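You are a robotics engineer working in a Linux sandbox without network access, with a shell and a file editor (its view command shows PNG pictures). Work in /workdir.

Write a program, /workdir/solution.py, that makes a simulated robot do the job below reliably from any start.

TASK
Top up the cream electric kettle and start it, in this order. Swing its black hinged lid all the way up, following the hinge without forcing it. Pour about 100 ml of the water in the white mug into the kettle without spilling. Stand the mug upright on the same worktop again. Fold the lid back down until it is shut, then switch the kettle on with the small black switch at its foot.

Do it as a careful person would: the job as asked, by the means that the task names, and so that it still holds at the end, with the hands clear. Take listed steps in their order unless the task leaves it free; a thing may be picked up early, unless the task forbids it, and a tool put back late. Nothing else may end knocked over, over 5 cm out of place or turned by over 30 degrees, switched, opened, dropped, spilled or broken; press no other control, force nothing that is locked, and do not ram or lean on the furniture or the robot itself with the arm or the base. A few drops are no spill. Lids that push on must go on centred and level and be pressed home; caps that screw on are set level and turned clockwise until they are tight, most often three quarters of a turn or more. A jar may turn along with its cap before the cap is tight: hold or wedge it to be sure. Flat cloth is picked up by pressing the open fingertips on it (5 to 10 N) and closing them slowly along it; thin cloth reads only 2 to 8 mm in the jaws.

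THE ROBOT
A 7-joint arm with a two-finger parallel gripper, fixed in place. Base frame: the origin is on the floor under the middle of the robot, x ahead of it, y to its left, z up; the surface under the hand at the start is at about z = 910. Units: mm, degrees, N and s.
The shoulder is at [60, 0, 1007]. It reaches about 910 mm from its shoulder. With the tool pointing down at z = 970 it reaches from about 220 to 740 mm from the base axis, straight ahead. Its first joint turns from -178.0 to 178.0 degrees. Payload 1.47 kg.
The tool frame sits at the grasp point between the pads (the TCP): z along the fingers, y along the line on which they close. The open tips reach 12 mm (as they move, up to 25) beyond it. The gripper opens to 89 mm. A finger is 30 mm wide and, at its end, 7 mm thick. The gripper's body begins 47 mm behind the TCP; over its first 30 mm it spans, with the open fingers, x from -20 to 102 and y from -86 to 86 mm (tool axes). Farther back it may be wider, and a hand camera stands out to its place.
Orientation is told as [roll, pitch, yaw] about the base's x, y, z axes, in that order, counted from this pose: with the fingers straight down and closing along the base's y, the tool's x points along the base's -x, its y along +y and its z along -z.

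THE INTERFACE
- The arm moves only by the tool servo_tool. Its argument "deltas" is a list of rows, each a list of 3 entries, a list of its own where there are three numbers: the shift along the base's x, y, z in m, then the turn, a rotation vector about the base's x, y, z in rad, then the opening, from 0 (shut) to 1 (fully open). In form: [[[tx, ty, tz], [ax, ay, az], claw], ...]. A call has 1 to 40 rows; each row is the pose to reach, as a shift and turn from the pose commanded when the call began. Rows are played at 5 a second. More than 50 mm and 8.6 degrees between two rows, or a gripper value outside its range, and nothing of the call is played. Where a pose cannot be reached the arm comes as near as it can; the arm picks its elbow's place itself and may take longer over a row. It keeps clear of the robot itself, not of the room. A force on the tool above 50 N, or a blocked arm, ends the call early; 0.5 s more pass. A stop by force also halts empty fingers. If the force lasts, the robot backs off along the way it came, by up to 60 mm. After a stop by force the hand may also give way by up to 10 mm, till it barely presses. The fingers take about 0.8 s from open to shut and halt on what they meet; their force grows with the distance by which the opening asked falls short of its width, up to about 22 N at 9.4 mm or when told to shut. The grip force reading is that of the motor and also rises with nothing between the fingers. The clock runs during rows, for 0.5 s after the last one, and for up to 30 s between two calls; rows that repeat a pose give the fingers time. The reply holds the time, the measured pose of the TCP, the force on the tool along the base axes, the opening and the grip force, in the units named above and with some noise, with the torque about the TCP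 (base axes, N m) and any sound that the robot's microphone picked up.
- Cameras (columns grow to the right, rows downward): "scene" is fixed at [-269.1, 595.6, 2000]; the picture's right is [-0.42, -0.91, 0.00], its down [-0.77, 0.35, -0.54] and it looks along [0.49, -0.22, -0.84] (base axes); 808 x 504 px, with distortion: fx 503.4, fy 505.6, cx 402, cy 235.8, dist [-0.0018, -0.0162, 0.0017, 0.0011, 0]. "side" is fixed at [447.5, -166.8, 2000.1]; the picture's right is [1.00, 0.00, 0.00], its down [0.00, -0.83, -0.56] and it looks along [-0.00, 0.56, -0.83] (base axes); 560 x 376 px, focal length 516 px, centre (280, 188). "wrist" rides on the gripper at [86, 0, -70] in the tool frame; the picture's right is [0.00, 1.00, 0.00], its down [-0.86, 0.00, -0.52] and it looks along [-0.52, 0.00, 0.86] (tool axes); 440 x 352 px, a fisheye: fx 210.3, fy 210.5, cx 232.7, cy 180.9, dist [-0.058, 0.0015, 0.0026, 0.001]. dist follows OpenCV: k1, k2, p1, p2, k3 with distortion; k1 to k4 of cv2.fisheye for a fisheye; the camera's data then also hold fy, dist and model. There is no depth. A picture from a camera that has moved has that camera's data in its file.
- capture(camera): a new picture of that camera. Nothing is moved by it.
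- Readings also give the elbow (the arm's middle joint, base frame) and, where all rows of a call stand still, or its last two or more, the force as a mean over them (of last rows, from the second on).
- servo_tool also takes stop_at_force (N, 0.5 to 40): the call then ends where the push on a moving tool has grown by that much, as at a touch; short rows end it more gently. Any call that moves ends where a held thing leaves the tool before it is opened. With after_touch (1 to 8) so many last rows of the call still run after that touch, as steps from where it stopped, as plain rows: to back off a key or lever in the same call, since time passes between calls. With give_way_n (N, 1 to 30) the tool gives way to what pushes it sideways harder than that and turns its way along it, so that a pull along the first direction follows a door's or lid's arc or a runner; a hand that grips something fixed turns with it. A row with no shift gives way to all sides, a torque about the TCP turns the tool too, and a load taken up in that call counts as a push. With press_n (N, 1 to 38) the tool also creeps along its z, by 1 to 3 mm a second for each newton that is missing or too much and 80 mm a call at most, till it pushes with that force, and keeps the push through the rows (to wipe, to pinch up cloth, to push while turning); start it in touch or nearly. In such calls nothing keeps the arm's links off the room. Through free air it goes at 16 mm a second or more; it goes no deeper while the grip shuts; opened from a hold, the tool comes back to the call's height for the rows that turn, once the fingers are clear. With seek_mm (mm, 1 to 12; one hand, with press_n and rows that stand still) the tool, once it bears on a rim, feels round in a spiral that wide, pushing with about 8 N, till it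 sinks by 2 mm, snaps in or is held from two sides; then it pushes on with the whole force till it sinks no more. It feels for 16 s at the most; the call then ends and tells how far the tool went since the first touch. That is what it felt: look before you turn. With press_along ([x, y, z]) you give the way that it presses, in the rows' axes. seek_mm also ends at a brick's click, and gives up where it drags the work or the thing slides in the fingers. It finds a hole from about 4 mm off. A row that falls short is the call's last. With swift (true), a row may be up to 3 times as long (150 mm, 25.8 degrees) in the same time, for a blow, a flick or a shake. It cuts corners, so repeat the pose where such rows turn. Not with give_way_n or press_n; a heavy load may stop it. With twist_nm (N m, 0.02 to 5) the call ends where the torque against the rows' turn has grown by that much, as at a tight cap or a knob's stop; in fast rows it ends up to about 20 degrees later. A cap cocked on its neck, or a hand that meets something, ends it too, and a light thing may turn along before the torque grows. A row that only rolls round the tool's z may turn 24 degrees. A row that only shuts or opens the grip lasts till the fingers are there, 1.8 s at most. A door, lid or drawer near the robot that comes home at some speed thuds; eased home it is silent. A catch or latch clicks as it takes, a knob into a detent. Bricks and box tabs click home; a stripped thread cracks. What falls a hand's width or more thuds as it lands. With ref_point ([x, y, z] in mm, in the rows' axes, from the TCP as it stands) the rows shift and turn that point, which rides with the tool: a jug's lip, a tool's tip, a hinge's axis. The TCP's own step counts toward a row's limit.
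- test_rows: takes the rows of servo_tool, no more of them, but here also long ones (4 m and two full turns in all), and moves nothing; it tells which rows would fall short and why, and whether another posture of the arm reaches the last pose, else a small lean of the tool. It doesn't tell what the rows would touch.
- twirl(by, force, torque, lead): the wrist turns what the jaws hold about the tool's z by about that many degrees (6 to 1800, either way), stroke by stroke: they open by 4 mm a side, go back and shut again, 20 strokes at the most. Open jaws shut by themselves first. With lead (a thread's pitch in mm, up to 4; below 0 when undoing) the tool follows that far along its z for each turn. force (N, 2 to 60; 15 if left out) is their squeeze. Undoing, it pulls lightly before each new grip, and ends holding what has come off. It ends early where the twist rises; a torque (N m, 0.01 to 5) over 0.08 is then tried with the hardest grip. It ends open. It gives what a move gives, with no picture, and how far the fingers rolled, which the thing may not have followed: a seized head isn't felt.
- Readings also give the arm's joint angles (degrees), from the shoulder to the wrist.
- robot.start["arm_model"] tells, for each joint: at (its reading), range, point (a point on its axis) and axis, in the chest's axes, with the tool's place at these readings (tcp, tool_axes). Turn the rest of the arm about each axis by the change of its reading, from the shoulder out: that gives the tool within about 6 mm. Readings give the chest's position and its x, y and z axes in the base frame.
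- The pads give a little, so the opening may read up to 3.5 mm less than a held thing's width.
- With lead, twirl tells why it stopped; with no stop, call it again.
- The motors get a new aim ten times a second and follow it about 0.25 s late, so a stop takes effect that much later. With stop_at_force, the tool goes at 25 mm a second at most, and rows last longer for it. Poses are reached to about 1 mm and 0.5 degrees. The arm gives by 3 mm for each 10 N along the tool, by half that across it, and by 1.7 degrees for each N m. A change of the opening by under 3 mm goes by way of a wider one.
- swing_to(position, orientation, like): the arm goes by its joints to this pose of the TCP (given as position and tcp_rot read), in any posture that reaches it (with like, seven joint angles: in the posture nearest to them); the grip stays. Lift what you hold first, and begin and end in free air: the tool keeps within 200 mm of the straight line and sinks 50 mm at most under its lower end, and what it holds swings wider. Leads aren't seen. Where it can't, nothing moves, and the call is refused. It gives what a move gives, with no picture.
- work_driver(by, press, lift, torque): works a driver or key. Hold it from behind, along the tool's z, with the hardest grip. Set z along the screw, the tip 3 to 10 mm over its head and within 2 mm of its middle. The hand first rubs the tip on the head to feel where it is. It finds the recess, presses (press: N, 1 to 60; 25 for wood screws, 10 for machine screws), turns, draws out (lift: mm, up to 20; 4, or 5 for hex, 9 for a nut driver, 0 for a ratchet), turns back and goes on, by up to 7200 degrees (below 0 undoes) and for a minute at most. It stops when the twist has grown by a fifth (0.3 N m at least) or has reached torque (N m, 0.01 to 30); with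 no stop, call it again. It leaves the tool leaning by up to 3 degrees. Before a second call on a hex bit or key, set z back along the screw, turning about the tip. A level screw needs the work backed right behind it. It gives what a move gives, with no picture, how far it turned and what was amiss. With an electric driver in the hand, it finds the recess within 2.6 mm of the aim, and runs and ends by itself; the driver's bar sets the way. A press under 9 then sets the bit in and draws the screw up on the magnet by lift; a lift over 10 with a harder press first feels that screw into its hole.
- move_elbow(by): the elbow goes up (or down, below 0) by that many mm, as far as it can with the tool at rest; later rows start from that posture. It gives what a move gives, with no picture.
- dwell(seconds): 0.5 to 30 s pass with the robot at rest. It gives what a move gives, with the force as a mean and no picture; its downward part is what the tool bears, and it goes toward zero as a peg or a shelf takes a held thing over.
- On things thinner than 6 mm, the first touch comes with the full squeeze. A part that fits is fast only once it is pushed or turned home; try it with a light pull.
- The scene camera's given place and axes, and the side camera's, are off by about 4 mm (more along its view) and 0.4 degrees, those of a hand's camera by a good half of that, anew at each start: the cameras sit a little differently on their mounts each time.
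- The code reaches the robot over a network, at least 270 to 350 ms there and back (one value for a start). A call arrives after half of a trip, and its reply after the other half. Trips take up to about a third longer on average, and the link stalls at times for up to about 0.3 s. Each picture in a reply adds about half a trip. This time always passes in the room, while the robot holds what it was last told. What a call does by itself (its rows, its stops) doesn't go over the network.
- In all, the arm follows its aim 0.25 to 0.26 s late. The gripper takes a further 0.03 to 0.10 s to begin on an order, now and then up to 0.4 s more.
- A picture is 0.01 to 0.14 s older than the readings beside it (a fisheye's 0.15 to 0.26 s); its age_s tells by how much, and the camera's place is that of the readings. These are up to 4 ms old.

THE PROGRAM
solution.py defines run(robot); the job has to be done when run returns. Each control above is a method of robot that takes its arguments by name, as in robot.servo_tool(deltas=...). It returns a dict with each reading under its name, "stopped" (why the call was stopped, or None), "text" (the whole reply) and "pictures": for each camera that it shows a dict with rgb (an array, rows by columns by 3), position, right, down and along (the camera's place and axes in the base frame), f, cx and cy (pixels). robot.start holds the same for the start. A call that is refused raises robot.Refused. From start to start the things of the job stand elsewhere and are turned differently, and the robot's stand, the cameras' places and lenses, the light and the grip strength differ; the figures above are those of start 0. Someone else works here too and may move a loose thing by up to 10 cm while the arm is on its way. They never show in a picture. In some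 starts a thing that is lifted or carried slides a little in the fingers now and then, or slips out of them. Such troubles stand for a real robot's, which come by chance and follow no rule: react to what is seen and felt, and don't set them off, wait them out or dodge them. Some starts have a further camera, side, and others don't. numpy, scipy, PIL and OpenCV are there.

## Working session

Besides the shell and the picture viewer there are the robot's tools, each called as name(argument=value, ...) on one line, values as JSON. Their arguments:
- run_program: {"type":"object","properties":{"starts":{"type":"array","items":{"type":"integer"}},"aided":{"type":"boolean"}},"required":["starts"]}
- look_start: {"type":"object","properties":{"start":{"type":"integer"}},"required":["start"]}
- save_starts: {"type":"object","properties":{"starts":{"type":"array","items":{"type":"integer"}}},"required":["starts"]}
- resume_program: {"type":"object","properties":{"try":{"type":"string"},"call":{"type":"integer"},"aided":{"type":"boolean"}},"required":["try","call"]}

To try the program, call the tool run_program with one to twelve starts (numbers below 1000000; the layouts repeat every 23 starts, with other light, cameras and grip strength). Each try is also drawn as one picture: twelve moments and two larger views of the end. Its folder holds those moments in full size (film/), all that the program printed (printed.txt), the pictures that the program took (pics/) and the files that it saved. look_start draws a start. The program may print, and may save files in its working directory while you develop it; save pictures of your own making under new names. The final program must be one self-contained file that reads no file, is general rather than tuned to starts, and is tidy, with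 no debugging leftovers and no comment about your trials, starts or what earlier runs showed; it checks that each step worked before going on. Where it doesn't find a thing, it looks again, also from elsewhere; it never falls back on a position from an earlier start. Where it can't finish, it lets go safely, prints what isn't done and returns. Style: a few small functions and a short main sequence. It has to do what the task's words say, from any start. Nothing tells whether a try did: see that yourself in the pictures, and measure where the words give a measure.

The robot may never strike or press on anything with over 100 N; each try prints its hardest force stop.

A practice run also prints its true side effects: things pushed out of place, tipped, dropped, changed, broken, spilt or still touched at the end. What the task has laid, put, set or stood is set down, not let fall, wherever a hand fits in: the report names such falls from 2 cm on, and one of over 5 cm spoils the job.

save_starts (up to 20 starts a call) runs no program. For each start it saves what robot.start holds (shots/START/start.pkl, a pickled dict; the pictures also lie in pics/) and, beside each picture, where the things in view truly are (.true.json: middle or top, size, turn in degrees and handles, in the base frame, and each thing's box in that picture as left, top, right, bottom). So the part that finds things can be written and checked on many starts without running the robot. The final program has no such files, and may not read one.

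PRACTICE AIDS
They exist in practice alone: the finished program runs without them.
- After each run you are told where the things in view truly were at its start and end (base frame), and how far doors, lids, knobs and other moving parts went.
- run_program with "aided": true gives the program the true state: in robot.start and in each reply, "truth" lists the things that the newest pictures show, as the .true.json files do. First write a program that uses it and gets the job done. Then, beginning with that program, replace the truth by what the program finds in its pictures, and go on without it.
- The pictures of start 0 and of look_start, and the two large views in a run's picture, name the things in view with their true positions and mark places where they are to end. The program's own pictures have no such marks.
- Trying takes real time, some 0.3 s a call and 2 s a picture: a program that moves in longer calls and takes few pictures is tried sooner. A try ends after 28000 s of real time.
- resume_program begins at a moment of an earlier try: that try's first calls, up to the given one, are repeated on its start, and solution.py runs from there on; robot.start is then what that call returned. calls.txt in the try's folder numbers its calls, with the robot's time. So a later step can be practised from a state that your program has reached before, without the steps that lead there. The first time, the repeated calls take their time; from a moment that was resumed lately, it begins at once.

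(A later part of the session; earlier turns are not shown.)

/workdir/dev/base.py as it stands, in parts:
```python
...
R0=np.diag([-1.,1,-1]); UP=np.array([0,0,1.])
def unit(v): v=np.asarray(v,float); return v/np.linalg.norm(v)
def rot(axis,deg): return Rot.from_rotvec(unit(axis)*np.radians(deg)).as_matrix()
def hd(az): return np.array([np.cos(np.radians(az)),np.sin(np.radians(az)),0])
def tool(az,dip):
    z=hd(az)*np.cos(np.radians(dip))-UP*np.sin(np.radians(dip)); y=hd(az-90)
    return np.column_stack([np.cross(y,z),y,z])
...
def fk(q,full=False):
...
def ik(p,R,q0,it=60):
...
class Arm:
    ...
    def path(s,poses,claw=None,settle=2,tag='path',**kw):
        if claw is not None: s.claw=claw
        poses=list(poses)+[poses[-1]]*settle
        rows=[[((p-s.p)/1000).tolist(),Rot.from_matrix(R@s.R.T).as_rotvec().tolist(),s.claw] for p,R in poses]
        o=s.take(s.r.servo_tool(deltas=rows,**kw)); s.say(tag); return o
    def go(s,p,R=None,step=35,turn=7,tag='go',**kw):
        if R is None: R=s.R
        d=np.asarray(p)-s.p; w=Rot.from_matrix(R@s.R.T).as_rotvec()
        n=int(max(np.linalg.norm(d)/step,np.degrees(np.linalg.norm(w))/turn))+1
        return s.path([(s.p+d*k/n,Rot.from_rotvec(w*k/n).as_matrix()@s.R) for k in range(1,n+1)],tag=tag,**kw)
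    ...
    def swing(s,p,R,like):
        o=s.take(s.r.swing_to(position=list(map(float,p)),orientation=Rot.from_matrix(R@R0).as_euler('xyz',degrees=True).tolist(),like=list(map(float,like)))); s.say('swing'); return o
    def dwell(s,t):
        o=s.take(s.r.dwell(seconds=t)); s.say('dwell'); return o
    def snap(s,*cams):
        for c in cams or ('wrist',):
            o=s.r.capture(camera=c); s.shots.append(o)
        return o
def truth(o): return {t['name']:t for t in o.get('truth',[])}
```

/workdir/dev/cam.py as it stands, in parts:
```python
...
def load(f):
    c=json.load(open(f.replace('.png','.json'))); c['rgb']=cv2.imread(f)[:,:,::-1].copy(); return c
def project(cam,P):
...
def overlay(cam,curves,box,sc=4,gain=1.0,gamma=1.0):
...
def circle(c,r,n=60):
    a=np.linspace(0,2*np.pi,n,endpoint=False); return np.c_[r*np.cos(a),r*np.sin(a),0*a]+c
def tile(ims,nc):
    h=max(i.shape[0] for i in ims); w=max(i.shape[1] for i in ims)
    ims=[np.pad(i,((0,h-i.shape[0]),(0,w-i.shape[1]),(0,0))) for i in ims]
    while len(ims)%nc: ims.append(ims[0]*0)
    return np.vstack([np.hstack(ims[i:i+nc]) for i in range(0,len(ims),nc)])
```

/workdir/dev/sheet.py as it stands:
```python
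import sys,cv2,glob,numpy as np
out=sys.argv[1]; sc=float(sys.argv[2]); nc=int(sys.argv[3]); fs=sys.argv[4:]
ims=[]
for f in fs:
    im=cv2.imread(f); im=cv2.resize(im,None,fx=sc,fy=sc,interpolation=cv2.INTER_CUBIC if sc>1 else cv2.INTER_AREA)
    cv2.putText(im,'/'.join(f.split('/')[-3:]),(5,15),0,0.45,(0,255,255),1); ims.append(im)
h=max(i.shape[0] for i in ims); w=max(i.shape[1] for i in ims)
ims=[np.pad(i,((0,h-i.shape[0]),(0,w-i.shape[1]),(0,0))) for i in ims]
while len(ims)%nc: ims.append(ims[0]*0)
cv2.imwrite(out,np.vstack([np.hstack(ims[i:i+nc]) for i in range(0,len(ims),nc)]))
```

View /workdir/dev/v.png

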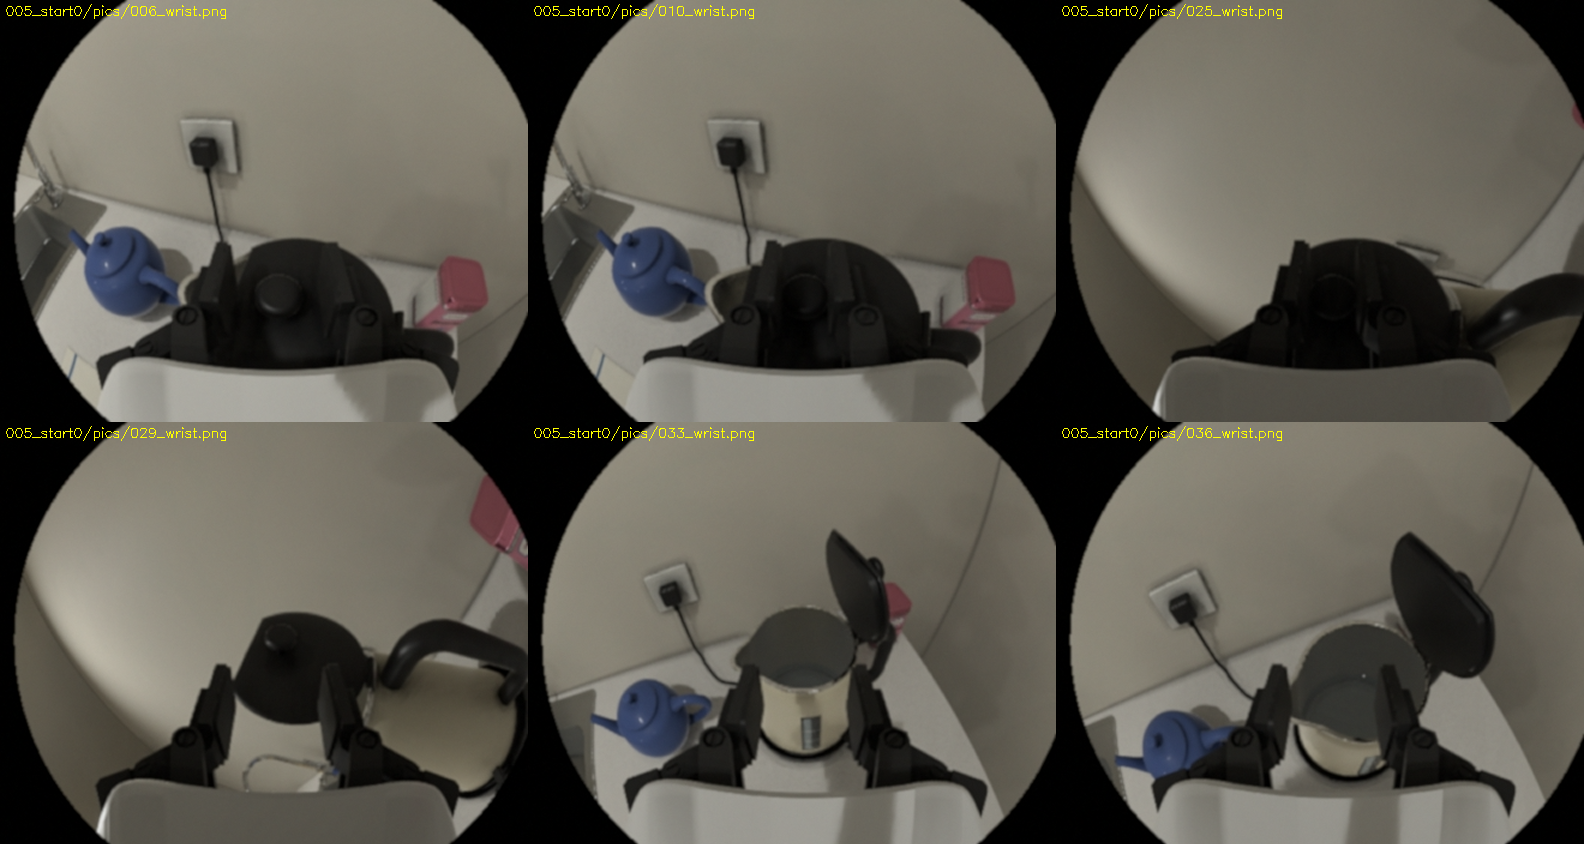

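```bash
cd /workdir; cat > dev/replay.py <<'E'
import sys,re; sys.path.insert(0,'dev')
from base import *
def qs(f):
    out=[]
    for l in open(f):
        m=re.search(r' q (\[.*?\])',l) or re.search(r'-> \[.*?\] \[.*?\] (\[.*?\])',l)
        if m: out.append((l.split()[0],np.array(eval(m.group(1)))))
    return out
if __name__=='__main__':
  for f in sys.argv[1:]:
    Q=qs(f)
    for (t0,q0),(t1,q1) in zip(Q,Q[1:]):
        if t1=='swing' or abs(q1-q0).max()<3: continue
        p0,Ra=fk(q0);p1,Rb=fk(q1);w=Rot.from_matrix(Rb@Ra.T).as_rotvec();q=q0
        for k in np.linspace(0,1,30): q,e=ik(p0+(p1-p0)*k,Rot.from_rotvec(w*k).as_matrix()@Ra,q)
        print(t1.ljust(6),np.round(q0),np.round(q1),'pred-act',np.round(q-q1),'elbow err',np.linalg.norm(fk(q,True)[2][3]-fk(q1,True)[2][3]).round())
E
python3 dev/replay.py runs/00[345]_start0/printed.txt
```

```text
go     [  51.   22.   -1.   24.    1.  134. -148.] [  50.   26.   -1.   21.    1.  133. -152.] pred-act [ 0. -2.  0.  4. -0. -2. -0.] elbow err 12.0
go     [  50.   26.   -1.   23.    1.  131. -152.] [  44.   30.    6.   36.   -4.  114. -176.] pred-act [  1.  14.   8. -26.  -9.  12.   2.] elbow err 74.0
go     [  44.   30.    6.   36.   -4.  114. -176.] [  29.   12.   21.   83.   -4.   85. -175.] pred-act [-1.  0.  1. -0. -0.  0.  0.] elbow err 1.0
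go     [  29.   12.   21.   83.   -4.   85. -175.] [  -3.   19.   53.   81.  -15.   87. -175.] pred-act [-1.  0.  1. -0. -0.  0.  0.] elbow err 2.0
go     [  -3.   19.   53.   81.  -15.   87. -175.] [  31.   35.   50.   44.  -27.  110. -160.] pred-act [-0. -0. -0.  0.  0. -0. -0.] elbow err 0.0
go     [  31.   35.   50.   44.  -27.  110. -160.] [ -36.   47.  123.   94.  -41.  110. -144.] pred-act [ 114.  -60. -151.    3.   35.  -16.  -31.] elbow err 186.0
go     [ -36.   47.  123.   94.  -41.  110. -144.] [ -33.   51.  112.  104.  -47.   98. -144.] pred-act [ 0.  0.  0. -0. -0.  0.  0.] elbow err 1.0
go     [ -33.   51.  112.  104.  -47.   98. -144.] [ -46.   57.  124.  117.  -44.   99. -139.] pred-act [ 0.  0.  0. -0. -0.  0.  0.] elbow err 1.0
go     [ 44. -32.   3. 123.  -0.  40.   2.] [ 38.  -5.   9. 114.  -9.  11.  11.] pred-act [ 1.  0. -1. -0. -0.  0.  0.] elbow err 0.0
go     [ 38.  -5.   9. 114.  -9.  11.  11.] [ 40.  13.   7.  97. -22.   6.  22.] pred-act [ 1. -0. -1.  0.  1. -0. -1.] elbow err 1.0
go     [ 40.  13.   7.  97. -22.   6.  22.] [ 87.   7. -51. 106. -81. -10.  83.] pred-act [-17.  -1.  18.  -1.  -5.   2.   3.] elbow err 10.0
go     [ 87.   7. -51. 106. -81. -10.  83.] [122.  47. -95. 138. -15. -59.  56.] pred-act [ -67.  -56.   89.   -9. -156.   88.  115.] elbow err 240.0
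go     [122.  47. -95. 138. -15. -59.  56.] [124.  52. -91. 148.  -8. -67.  55.] pred-act [ 0.  0. -0.  0. -0.  0.  0.] elbow err 0.0
go     [124.  52. -91. 148.  -8. -67.  55.] [ 164.   23. -136.  127.  -80.  -24.   88.] pred-act [-1.  0.  0. -0.  0. -0.  0.] elbow err 2.0
go     [ 164.   23. -136.  127.  -80.  -24.   88.] [ 118.   12.  -96.  115. -118.  -29.  116.] pred-act [-0. -4.  3. -2. -9.  3.  7.] elbow err 17.0
go     [ 118.   12.  -96.  115. -118.  -29.  116.] [  94.   28.  -76.  107. -114.  -41.  120.] pred-act [ 0.  0. -0.  0.  0. -0. -0.] elbow err 2.0
go     [ 74. -11. -22. 116.  91.   6. -97.] [  72.    8.  -24.  102.  107.   12. -107.] pred-act [ 1.  0. -1.  0.  0.  0.  0.] elbow err 1.0
go     [  72.    8.  -24.  102.  107.   12. -107.] [  72.    8.  -24.  101.  111.   13. -111.] pred-act [ 0.  0. -0.  0. -0.  0.  0.] elbow err 0.0
arc10  [  72.    8.  -24.  101.  111.   13. -111.] [  70.    8.  -24.  102.  113.   18. -104.] pred-act [ 0.  0. -0.  0.  0.  0.  0.] elbow err 0.0
arc30  [  70.    8.  -24.  102.  113.   18. -104.] [ 66.   6. -25. 103. 118.  28. -92.] pred-act [ 0.  0. -0.  0.  0.  0.  0.] elbow err 0.0
arc50  [ 66.   6. -25. 103. 118.  28. -92.] [ 62.   7. -26. 105. 125.  38. -80.] pred-act [ 0.  0. -1.  0.  0.  0.  0.] elbow err 0.0
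arc70  [ 62.   7. -26. 105. 125.  38. -80.] [ 58.   8. -26. 107. 135.  46. -69.] pred-act [ 0.  0. -0.  0.  0.  0.  0.] elbow err 0.0
arc78  [ 58.   8. -26. 107. 135.  46. -69.] [ 61.   9. -31. 108. 138.  50. -64.] pred-act [-4. -0.  5. -0. -0. -0. -1.] elbow err 3.0
go     [ 60.   9. -30. 109. 141.  52. -60.] [ 58.  -4. -31. 124. 136.  55. -64.] pred-act [ 1. -0. -1. -0. -0. -0. -0.] elbow err 0.0
go     [ 58.  -4. -31. 124. 136.  55. -64.] [ -44.  -22.   97.   87.  150.  -34. -123.] pred-act [ 0. -3. -5. -1. 10.  1. -7.] elbow err 12.0
go     [ -44.  -22.   97.   87.  150.  -34. -123.] [ -91.  -36.  136.   50.  161.  -50. -132.] pred-act [ 2. -2. -7. -0.  8.  0. -4.] elbow err 6.0
```

```bash
cd /workdir; cat > dev/e4.py <<'E'
def run(robot):
    a=Arm(robot); T=truth(robot.start)
    mug=np.array(T['white mug']['centre']); mug[2]=910
    cam=robot.start['pictures']['side']
    p=np.array([520,250,1400.]); d=unit(np.array(cam['position'])-p)
    z=unit(np.cross(d,[0,1,0])); z*=np.sign(z[0]); R=np.column_stack([np.cross(-d,z),-d,z])
    q,e=ik(p,R,[40,-20,0,100,30,30,-90]); print(q,e)
    a.swing(p,R,q); a.dwell(1); a.snap('side')
    for i in range(6): a.dwell(3)
    a.go(p,rot(z,90)@R); a.snap('side')
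    for i in range(6): a.dwell(3)
    a.go(p,rot(z,45)@R); a.snap('side')
    R=tool(45,75); p=mug+200*UP-30*hd(45); q,e=ik(p,R,[40,-20,0,100,0,60,0]); print(q,e)
    a.swing(p,R,q); a.dwell(1); a.snap()
    for i in range(3): a.dwell(10)
    a.go(mug+150*UP-60*hd(45),tool(45,60)); a.snap()
    a.go(mug+160*UP-40*hd(45),tool(45,70)); a.snap()
    R=tool(140,35); p=mug+100*UP-100*hd(140); q,e=ik(p,R,[0,20,0,100,90,70,-90]); print(q,e)
    a.go(mug+300*UP-50*hd(45),tool(45,70));
    a.go(p+150*UP,R); a.go(p,R); a.snap()
    a.go(mug+55*UP-90*hd(150),tool(150,22)); a.snap('wrist','scene','side')
E
cat dev/base.py dev/e4.py > solution.py
```

```text
(no output)
```

run_program(starts=[0], aided=true)

```text
start 0: the program crashed; ended at 0 s after 1 calls; force stops 0; side effects: none; picture: runs/006_start0/film.png
truly, at the start (base frame, mm): kettle lid middle [534.0, 499.0, 1125.0], turned to -0.0 degrees (shut 0.0, open 82.0); white mug middle [354.0, 286.0, 957.0], turned 65.0 degrees; kettle middle [554.0, 479.0, 1024.0], turned -45.0 degrees; right wash counter worktop top [396.0, 506.0, 910.0], turned -45.0 degrees; kettle switch middle [503.0, 393.0, 948.0], turned to 0.0 degrees (shut 0.0, open 14.0)
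truly, at the end (base frame, mm): kettle lid middle [534.0, 499.0, 1125.0], turned to -0.0 degrees (shut 0.0, open 82.0); white mug middle [354.0, 286.0, 957.0], turned 65.0 degrees; kettle middle [554.0, 479.0, 1024.0], turned -45.0 degrees; right wash counter worktop top [396.0, 506.0, 910.0], turned -45.0 degrees; kettle switch middle [503.0, 393.0, 948.0], turned to 0.0 degrees (shut 0.0, open 14.0)
truly, parts that move: kettle lid turns from 0 (shut) to 82 (open) degrees: -0 at the start, -0 to -0 on the way, -0 at the end; kettle switch turns from 0 (shut) to 14 (open) degrees: 0 at the start, 0 to 0 on the way, 0 at the end
[  20.34  -23.62   12.97  111.72  -95.49   32.75 -137.16] 0.009187306491460077
Traceback (most recent call last):
  File "solution.py", line 73, in run
    a.swing(p,R,q); a.dwell(1); a.snap('side')
    ~~~~~~~^^^^^^^
  File "solution.py", line 58, in swing
    o=s.take(s.r.swing_to(position=list(map(float,p)),orientation=Rot.from_matrix(R@R0).as_euler('xyz',degrees=True).tolist(),like=list(map(float,like)))); s.say('swing'); return o
             ~~~~~~~~~~~~^^^^^^^^^^^^^^^^^^^^^^^^^^^^^^^^^^^^^^^^^^^^^^^^^^^^^^^^^^^^^^^^^^^^^^^^^^^^^^^^^^^^^^^^^^^^^^^^^^^^^^^^^^^^^^^^^^^^^^^^^^^^^^^^
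Refused: it found no way there; nothing moved
```

```bash
cd /workdir; python3 - <<'E'
exec(open('dev/base.py').read())
def dev(q0,q1):
    q0=np.array(q0,float);q1=np.array(q1,float);a=fk(q0)[0];b=fk(q1)[0];d=unit(b-a)
    P=np.array([fk(q0+(q1-q0)*t)[0] for t in np.linspace(0,1,30)])
    s=np.clip((P-a)@d,0,np.linalg.norm(b-a))
    return np.linalg.norm(P-a-s[:,None]*d,axis=1).max().round(), (min(a[2],b[2])-P[:,2].min()).round()
q0=[54.1,-12.9,.7,64.5,.2,128.4,-125]
print(dev(q0,[20.34,-23.62,12.97,111.72,-95.49,32.75,-137.16]))
print(dev(q0,[74.4, -11.4, -22.8, 116.3, 91.2, 6.5, -97.7]))
print(dev(q0,[43.8, -32.6, 3.0, 123.2, -0.2, 39.4, 2.1]))
import json
cam=json.load(open('start0/pics/000_side.json'))
p=np.array([520,250,1400.]); d=unit(np.array(cam['position'])-p)
z=unit(np.cross(d,[0,1,0])); z*=np.sign(z[0]); R=np.column_stack([np.cross(d,z),d,z])
q,e=ik(p,R,[40,-20,0,100,-60,30,60]);print(q,e,R,dev(q0,q))
E
sed -i 's/R=np.column_stack(\[np.cross(-d,z),-d,z\])/R=np.column_stack([np.cross(d,z),d,z])/; s/\[40,-20,0,100,30,30,-90\]/[40,-20,0,100,-60,30,60]/; s/a.swing(p,R,q); a.dwell(1); a.snap(.side.)/a.swing(*fk([44,-32,3,110,0,40,2]),[44,-32,3,110,0,40,2]); a.go(p,R); a.snap("side")/' dev/e4.py; cat dev/base.py dev/e4.py > solution.py; sed -n 1,12p dev/e4.py
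```

```text
(np.float64(78.0), np.float64(3.0))
(np.float64(195.0), np.float64(0.0))
(np.float64(17.0), np.float64(0.0))
[ 30.6  -22.98   5.97 111.87 -97.93  36.52  42.27] 0.00890432119644524 [[-0.07 -0.1   0.99]
 [ 0.82 -0.57 -0.  ]
 [ 0.56  0.82  0.12]] (np.float64(78.0), np.float64(4.0))
def run(robot):
    a=Arm(robot); T=truth(robot.start)
    mug=np.array(T['white mug']['centre']); mug[2]=910
    cam=robot.start['pictures']['side']
    p=np.array([520,250,1400.]); d=unit(np.array(cam['position'])-p)
    z=unit(np.cross(d,[0,1,0])); z*=np.sign(z[0]); R=np.column_stack([np.cross(d,z),d,z])
    q,e=ik(p,R,[40,-20,0,100,-60,30,60]); print(q,e)
    a.swing(*fk([44,-32,3,110,0,40,2]),[44,-32,3,110,0,40,2]); a.go(p,R); a.snap("side")
    for i in range(6): a.dwell(3)
    a.go(p,rot(z,90)@R); a.snap('side')
    for i in range(6): a.dwell(3)
    a.go(p,rot(z,45)@R); a.snap('side')
```

run_program(starts=[0], aided=true)

```text
start 0: the program ran to its end; ended at 119 s after 37 calls; force stops 0; side effects: none; picture: runs/007_start0/film.png
truly, at the start (base frame, mm): kettle lid middle [534.0, 499.0, 1125.0], turned to -0.0 degrees (shut 0.0, open 82.0); white mug middle [354.0, 286.0, 957.0], turned 65.0 degrees; kettle middle [554.0, 479.0, 1024.0], turned -45.0 degrees; right wash counter worktop top [396.0, 506.0, 910.0], turned -45.0 degrees; kettle switch middle [503.0, 393.0, 948.0], turned to 0.0 degrees (shut 0.0, open 14.0)
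truly, at the end (base frame, mm): kettle lid middle [534.0, 499.0, 1125.0], turned to -0.0 degrees (shut 0.0, open 82.0); white mug middle [354.0, 286.0, 957.0], turned 65.0 degrees; kettle middle [554.0, 479.0, 1024.0], turned -45.0 degrees; right wash counter worktop top [396.0, 506.0, 910.0], turned -45.0 degrees; kettle switch middle [503.0, 393.0, 948.0], turned to 0.0 degrees (shut 0.0, open 14.0); teaspoon middle [445.0, 191.0, 917.0], turned 45.0 degrees; top wash counter drawer middle [391.0, 422.0, 787.0], slid to 0.0 (shut 0.0, open 475.0); kettle base middle [532.0, 501.0, 921.0], turned -45.0 degrees; striped dish cloth middle [172.0, 495.0, 911.0]; second wash counter drawer middle [391.0, 422.0, 641.0], slid to 0.0 (shut 0.0, open 475.0); tea tin middle [771.0, 432.0, 966.0], turned -45.0 degrees; lid middle [771.0, 432.0, 1017.0], turned -45.0 degrees
truly, parts that move: kettle lid turns from 0 (shut) to 82 (open) degrees: -0 at the start, -0 to -0 on the way, -0 at the end; kettle switch turns from 0 (shut) to 14 (open) degrees: 0 at the start, 0 to 0 on the way, 0 at the end; top wash counter drawer slides from 0 (shut) to 475 (open) mm: 0 at the start, 0 to 0 on the way, 0 at the end; second wash counter drawer slides from 0 (shut) to 475 (open) mm: 0 at the start, 0 to 0 on the way, 0 at the end
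-26.6, 175.2] F [-0.2, -0.7, 0.1] [0.06, -0.05, 0.02] T [0.01, 0.02, -0.04] w 88.8 0.0 
dwell t 59.8 [520.3, 250.0, 1400.0] [-150.3, 82.3, 29.7] q [-65.2, -52.9, 46.7, 90.2, -125.8, -26.6, 175.2] F [1.0, -0.5, 0.4] [0.06, -0.01, 0.08] T [0.01, -0.01, 0.0] w 88.8 0.1 
go t 61.7 [519.9, 249.7, 1400.3] [124.8, 77.6, -55.6] q [-62.9, -51.2, 47.8, 90.3, -130.5, -24.4, 163.8] F [1.2, -0.7, 0.3] [-0.2, 0.18, 0.06] T [0.03, 0.01, 0.02] w 88.8 0.1 
[ 42.15 -30.95   1.36 126.6    1.19  69.36  -1.86] 0.08096330556435041
swing t 66.6 [332.0, 265.0, 1109.8] [-0.1, 15.0, -134.8] q [41.3, -31.1, 2.0, 126.7, 1.7, 69.3, -2.4] F [-0.2, -0.5, 0.2] None T [0.04, -0.02, 0.03] w 88.8 0.0 
dwell t 68.5 [332.5, 264.8, 1110.1] [-0.1, 15.1, -134.9] q [41.3, -31.1, 2.0, 126.7, 1.7, 69.3, -2.4] F [-0.1, 0.0, 0.2] [-0.09, 0.17, 0.07] T [0.02, -0.01, 0.0] w 88.8 0.1 
dwell t 79.9 [332.5, 264.8, 1110.1] [-0.1, 15.1, -134.9] q [41.3, -31.1, 2.0, 126.7, 1.7, 69.3, -2.4] F [0.3, -1.0, -0.2] [-0.05, 0.03, -0.01] T [-0.03, 0.0, 0.0] w 88.8 0.0 
dwell t 90.7 [332.5, 264.8, 1110.1] [-0.1, 15.1, -134.9] q [41.3, -31.1, 2.0, 126.7, 1.7, 69.3, -2.4] F [-0.2, -0.1, 0.5] [-0.01, 0.0, 0.04] T [0.02, -0.01, 0.01] w 88.8 0.0 
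dwell t 101.6 [332.5, 264.8, 1110.1] [-0.1, 15.1, -134.9] q [41.3, -31.1, 2.0, 126.7, 1.7, 69.3, -2.4] F [0.6, 0.8, -1.2] [0.03, 0.02, -0.04] T [-0.02, 0.0, 0.03] w 88.8 0.2 
go t 103.4 [311.4, 243.8, 1060.3] [0.1, 29.9, -134.9] q [41.7, -49.8, 1.7, 152.5, 3.0, 47.5, -3.4] F [-0.2, 0.3, 0.8] [-0.06, -0.03, 0.13] T [-0.03, 0.0, 0.01] w 88.8 0.1 
go t 105.6 [325.0, 256.7, 1070.7] [0.2, 20.1, -135.2] q [40.9, -37.9, 2.4, 139.6, 2.2, 58.2, -2.6] F [-0.1, 0.2, -0.1] [-0.1, -0.06, -0.23] T [0.02, -0.03, 0.02] w 88.8 0.1 
[   5.3    15.87    3.87   99.88   38.65  103.31 -135.22] 0.0004592241672812522
go t 108.2 [320.2, 249.1, 1208.0] [-0.1, 19.8, -135.3] q [40.0, -33.8, 2.0, 114.0, 2.3, 80.0, -2.9] F [0.6, 0.1, 0.3] [-0.02, -0.56, 0.39] T [-0.02, 0.01, -0.01] w 88.8 0.1 
go t 112.5 [429.8, 224.6, 1160.9] [0.0, 55.0, -39.6] q [50.6, 23.4, -59.4, 76.7, 58.6, 133.8, -130.5] F [-0.6, -0.1, -0.2] [-0.44, 0.1, -0.13] T [0.02, -0.01, 0.01] w 88.8 0.0 
go t 114.8 [430.4, 221.5, 1009.6] [0.0, 55.3, -40.1] q [57.5, 28.1, -61.3, 97.5, 53.9, 118.5, -147.6] F [0.6, 0.2, 0.6] [0.08, -0.06, -0.47] T [-0.01, 0.0, -0.01] w 88.8 0.0 
go t 117.1 [433.2, 240.4, 965.8] [0.6, 67.8, -29.6] q [43.9, 42.9, -48.2, 85.4, 58.5, 130.6, -155.5] F [0.0, 0.3, -1.1] [0.01, 0.38, -0.24] T [0.0, 0.04, -0.03] w 88.8 0.2
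```

```bash
cd /workdir; grep dwell runs/007_start0/printed.txt | sed 's/.* F //' | cut -c1-50; ls runs/007_start0/pics/*.png | xargs -n1 basename | tr '\n' ' '; grep -E '^go' runs/007_start0/printed.txt | head -3 | cut -c1-130; cat > dev/o2.py <<'E'
import sys,re,glob; sys.path.insert(0,'dev')
from cam import *; from base import *
L=[l for l in open('runs/007_start0/printed.txt') if l.startswith('go')]
fs=sorted(glob.glob('runs/007_start0/pics/*side.png'))[1:]
def line(a,b,n=10): return np.linspace(a,b,n)
ims=[]
for l,f in zip(L,fs[:3]):
    m=re.findall(r'\[.*?\]',l); p=np.array(eval(m[0])); R=Rot.from_euler('xyz',eval(m[1]),degrees=True).as_matrix()@R0
    W=lambda P:np.asarray(P,float)@R.T+p
    g=np.arange(-100,101,10)
    if f==fs[1]: cur=[W([[0,y,z] for y in g]) for z in (0,-50,-100,-150)]+[W(line([0,0,0],[0,0,-250],26))]
    else: cur=[W([[x,0,z] for x in g]) for z in (0,-50,-100,-150)]+[W(line([0,0,0],[0,0,-250],26))]
    c=load(f); u=project(c,W([0,0,-110])).astype(int)
    ims.append(overlay(c,cur,(max(0,u[0]-150),max(0,u[1]-105),u[0]+130,u[1]+105),3,1,.8))
cv2.imwrite('dev/v.png',tile(ims[:2],2))
E
python3 dev/o2.py; python3 dev/sheet.py dev/v2.png 1.2 3 $(ls runs/007_start0/pics/*wrist.png | tail -n +2) $(ls runs/007_start0/pics/*side.png | tail -1)
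```

```text
[-0.7, 0.3, 0.0] [-0.13, -0.07, 0.03] T [-0.02, -0
[-0.5, -0.1, -0.2] [0.07, 0.04, 0.04] T [-0.02, 0.
[0.5, 0.0, 0.4] [-0.03, 0.1, -0.03] T [-0.02, 0.02
[0.4, 0.3, 0.0] [-0.12, 0.03, 0.1] T [0.01, -0.03,
[0.1, -0.1, -0.2] [0.07, -0.11, -0.1] T [-0.01, -0
[-0.6, 0.3, -0.6] [0.08, -0.05, -0.04] T [0.0, 0.0
[-0.1, 0.6, 0.0] [-0.03, 0.01, -0.12] T [-0.01, 0.
[0.1, 0.4, 0.0] [-0.03, -0.09, -0.16] T [0.0, -0.0
[0.0, 0.3, -0.1] [0.02, 0.05, 0.04] T [0.0, 0.03, 
[-0.6, -0.1, 0.3] [0.08, -0.02, 0.08] T [0.01, 0.0
[-0.2, -0.7, 0.1] [0.06, -0.05, 0.02] T [0.01, 0.0
[1.0, -0.5, 0.4] [0.06, -0.01, 0.08] T [0.01, -0.0
[-0.1, 0.0, 0.2] [-0.09, 0.17, 0.07] T [0.02, -0.0
[0.3, -1.0, -0.2] [-0.05, 0.03, -0.01] T [-0.03, 0
[-0.2, -0.1, 0.5] [-0.01, 0.0, 0.04] T [0.02, -0.0
[0.6, 0.8, -1.2] [0.03, 0.02, -0.04] T [-0.02, 0.0
000_scene.png 000_side.png 000_wrist.png 004_side.png 016_side.png 027_side.png 031_wrist.png 039_wrist.png 041_wrist.png 047_wrist.png 049_wrist.png 050_scene.png 051_side.png go t 9.9 [519.3, 250.2, 1399.9] [98.0, 34.5, -85.5] q [-61.4, -48.7, 51.0, 87.3, -144.1, -23.7, 130.6] F [-0.2, -0.9, 0.3] [0.49, 
go t 36.2 [520.4, 249.6, 1400.1] [-149.8, 82.2, 30.1] q [-65.3, -53.0, 46.7, 90.2, -125.8, -26.7, 175.3] F [-0.2, 0.7, 0.0] None T
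go t 61.7 [519.9, 249.7, 1400.3] [124.8, 77.6, -55.6] q [-62.9, -51.2, 47.8, 90.3, -130.5, -24.4, 163.8] F [1.2, -0.7, 0.3] [-0.2,
```

View /workdir/dev/v.png

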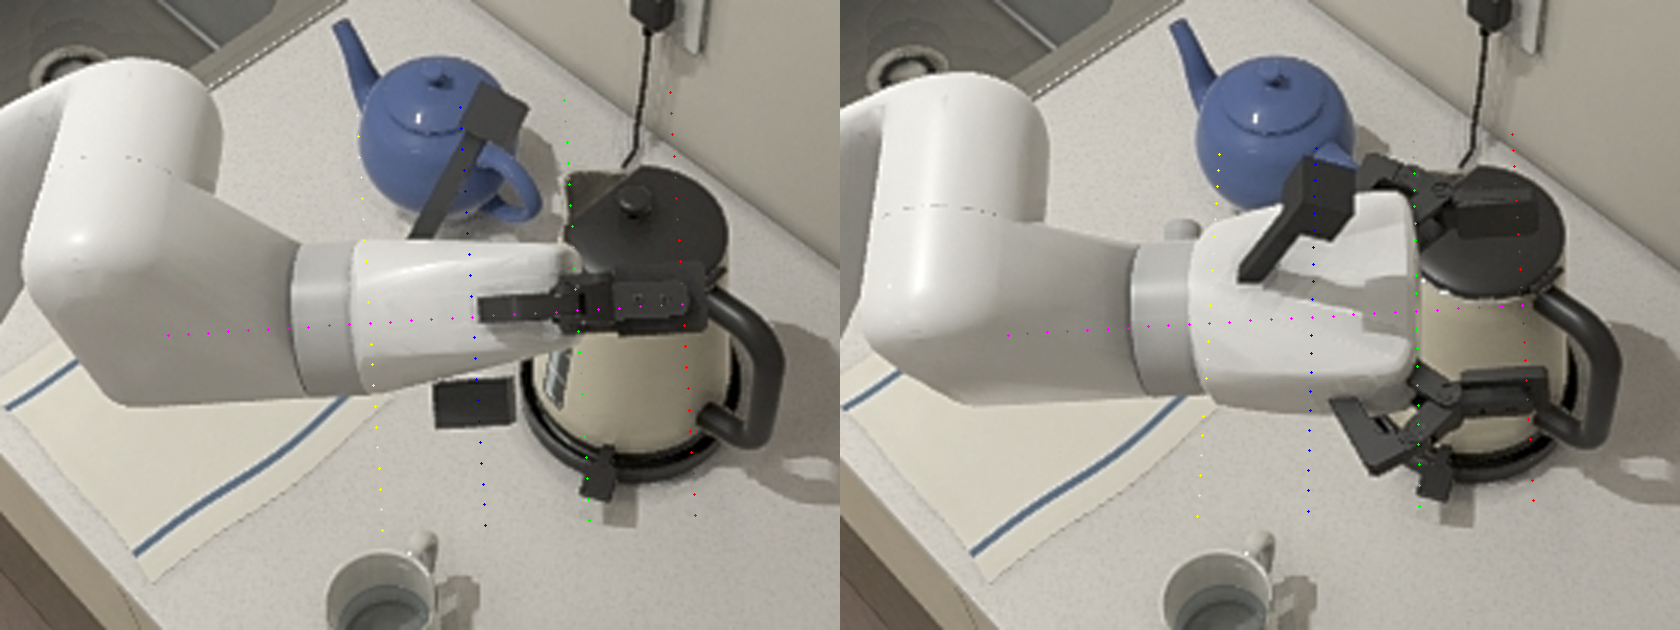

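View /workdir/dev/v2.png

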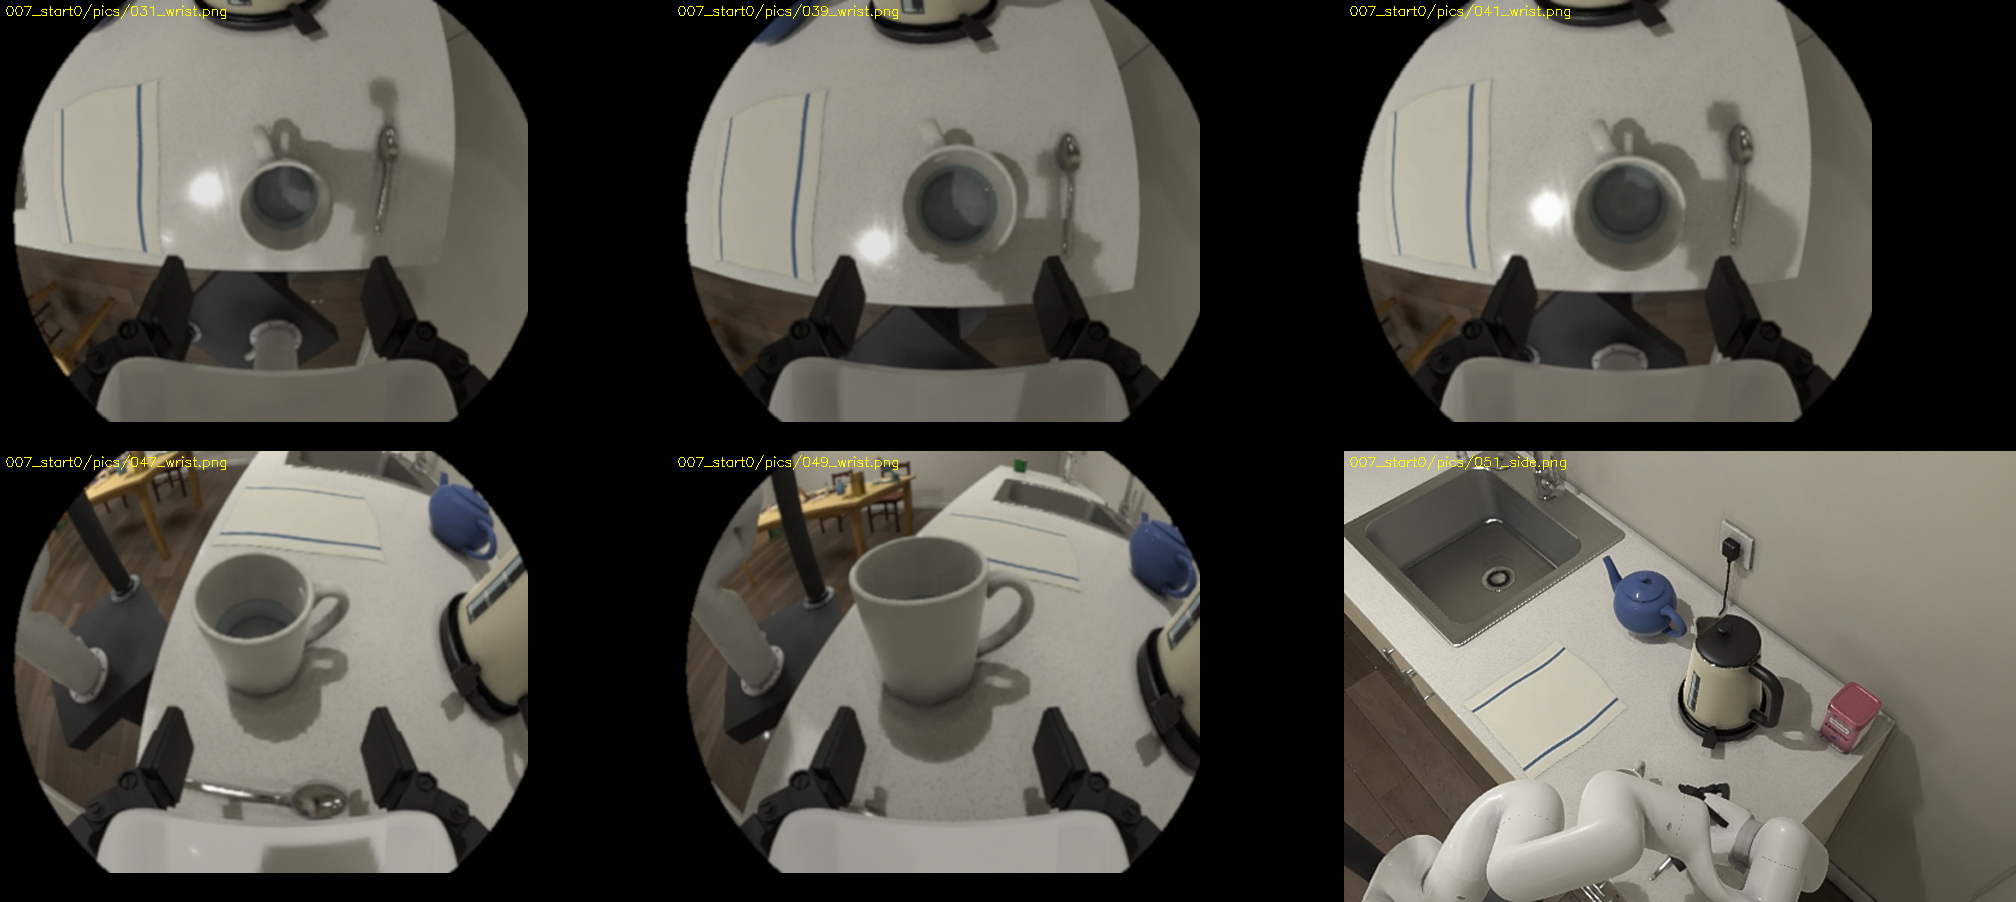

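```bash
cd /workdir; cat > dev/o3.py <<'E'
import sys; sys.path.insert(0,'dev')
from cam import *; from base import *
M=np.array([354,286,910.])-19*hd(65); RM=rot(UP,65)
W=lambda P:np.asarray(P,float)@RM.T+M
t=np.radians(np.linspace(-90,90,24))
cur=[W(circle([0,0,94],39)),W(circle([0,0,95],34.5)),W(circle([0,0,3],36)),W(circle([0,0,45],34)),W(np.c_[39+34*np.cos(t),0*t,52+28*np.sin(t)]),W(circle([0,0,50],39))]
d='runs/007_start0/pics/'
ims=[overlay(load(d+'049_wrist.png'),cur,(135,60,315,230),4,1.3,1),overlay(load(d+'047_wrist.png'),cur,(150,70,300,220),4,1.3,1),overlay(load(d+'039_wrist.png'),cur,(175,90,300,230),5,1.3,1),
overlay(load('runs/003_start0/pics/021_wrist.png'),cur,(155,40,300,195),4,1.3,1),overlay(load('runs/003_start0/pics/023_wrist.png'),cur,(160,110,290,255),4,1.3,1),overlay(load('runs/004_start0/pics/004_scene.png'),cur,(375,180,450,255),8,1.1,1)]
cv2.imwrite('dev/v.png',tile(ims,3))
E
ls runs/004_start0/pics/*scene.png; python3 dev/o3.py
```

```text
runs/004_start0/pics/000_scene.png
runs/004_start0/pics/005_scene.png
runs/004_start0/pics/014_scene.png
runs/004_start0/pics/027_scene.pngTraceback (most recent call last):
  File "/workdir/dev/o3.py", line 9, in <module>
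    overlay(load('runs/003_start0/pics/021_wrist.png'),cur,(155,40,300,195),4,1.3,1),overlay(load('runs/003_start0/pics/023_wrist.png'),cur,(160,110,290,255),4,1.3,1),overlay(load('runs/004_start0/pics/004_scene.png'),cur,(375,180,450,255),8,1.1,1)]
                                                                                                                                                                               ~~~~^^^^^^^^^^^^^^^^^^^^^^^^^^^^^^^^^^^^^^
  File "/workdir/dev/cam.py", line 3, in load
    c=json.load(open(f.replace('.png','.json'))); c['rgb']=cv2.imread(f)[:,:,::-1].copy(); return c
                ~~~~^^^^^^^^^^^^^^^^^^^^^^^^^^^
FileNotFoundError: [Errno 2] No such file or directory: 'runs/004_start0/pics/004_scene.json'
```

View /workdir/dev/v.png

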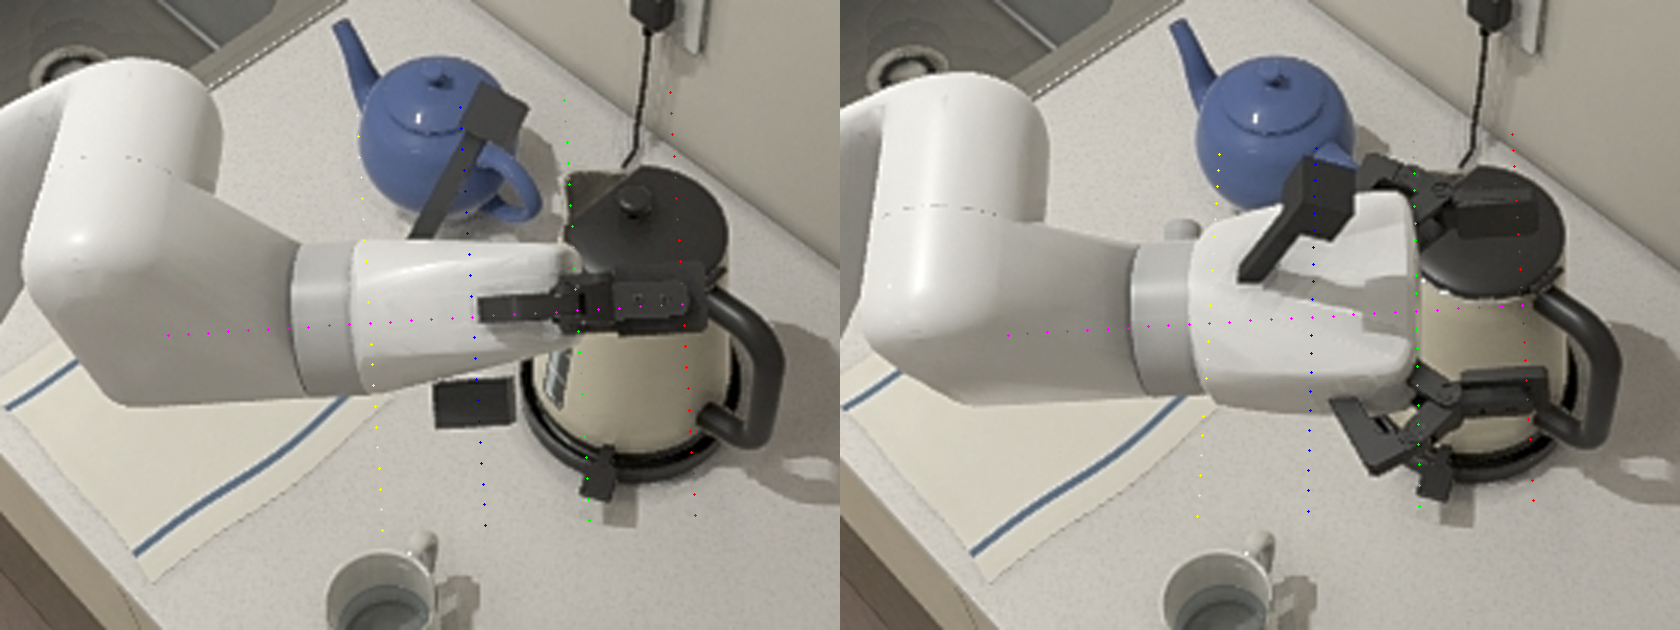

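```bash
cd /workdir; sed -i 's/004_scene.png/005_scene.png/' dev/o3.py; python3 dev/o3.py
```

```text
(no output)
```

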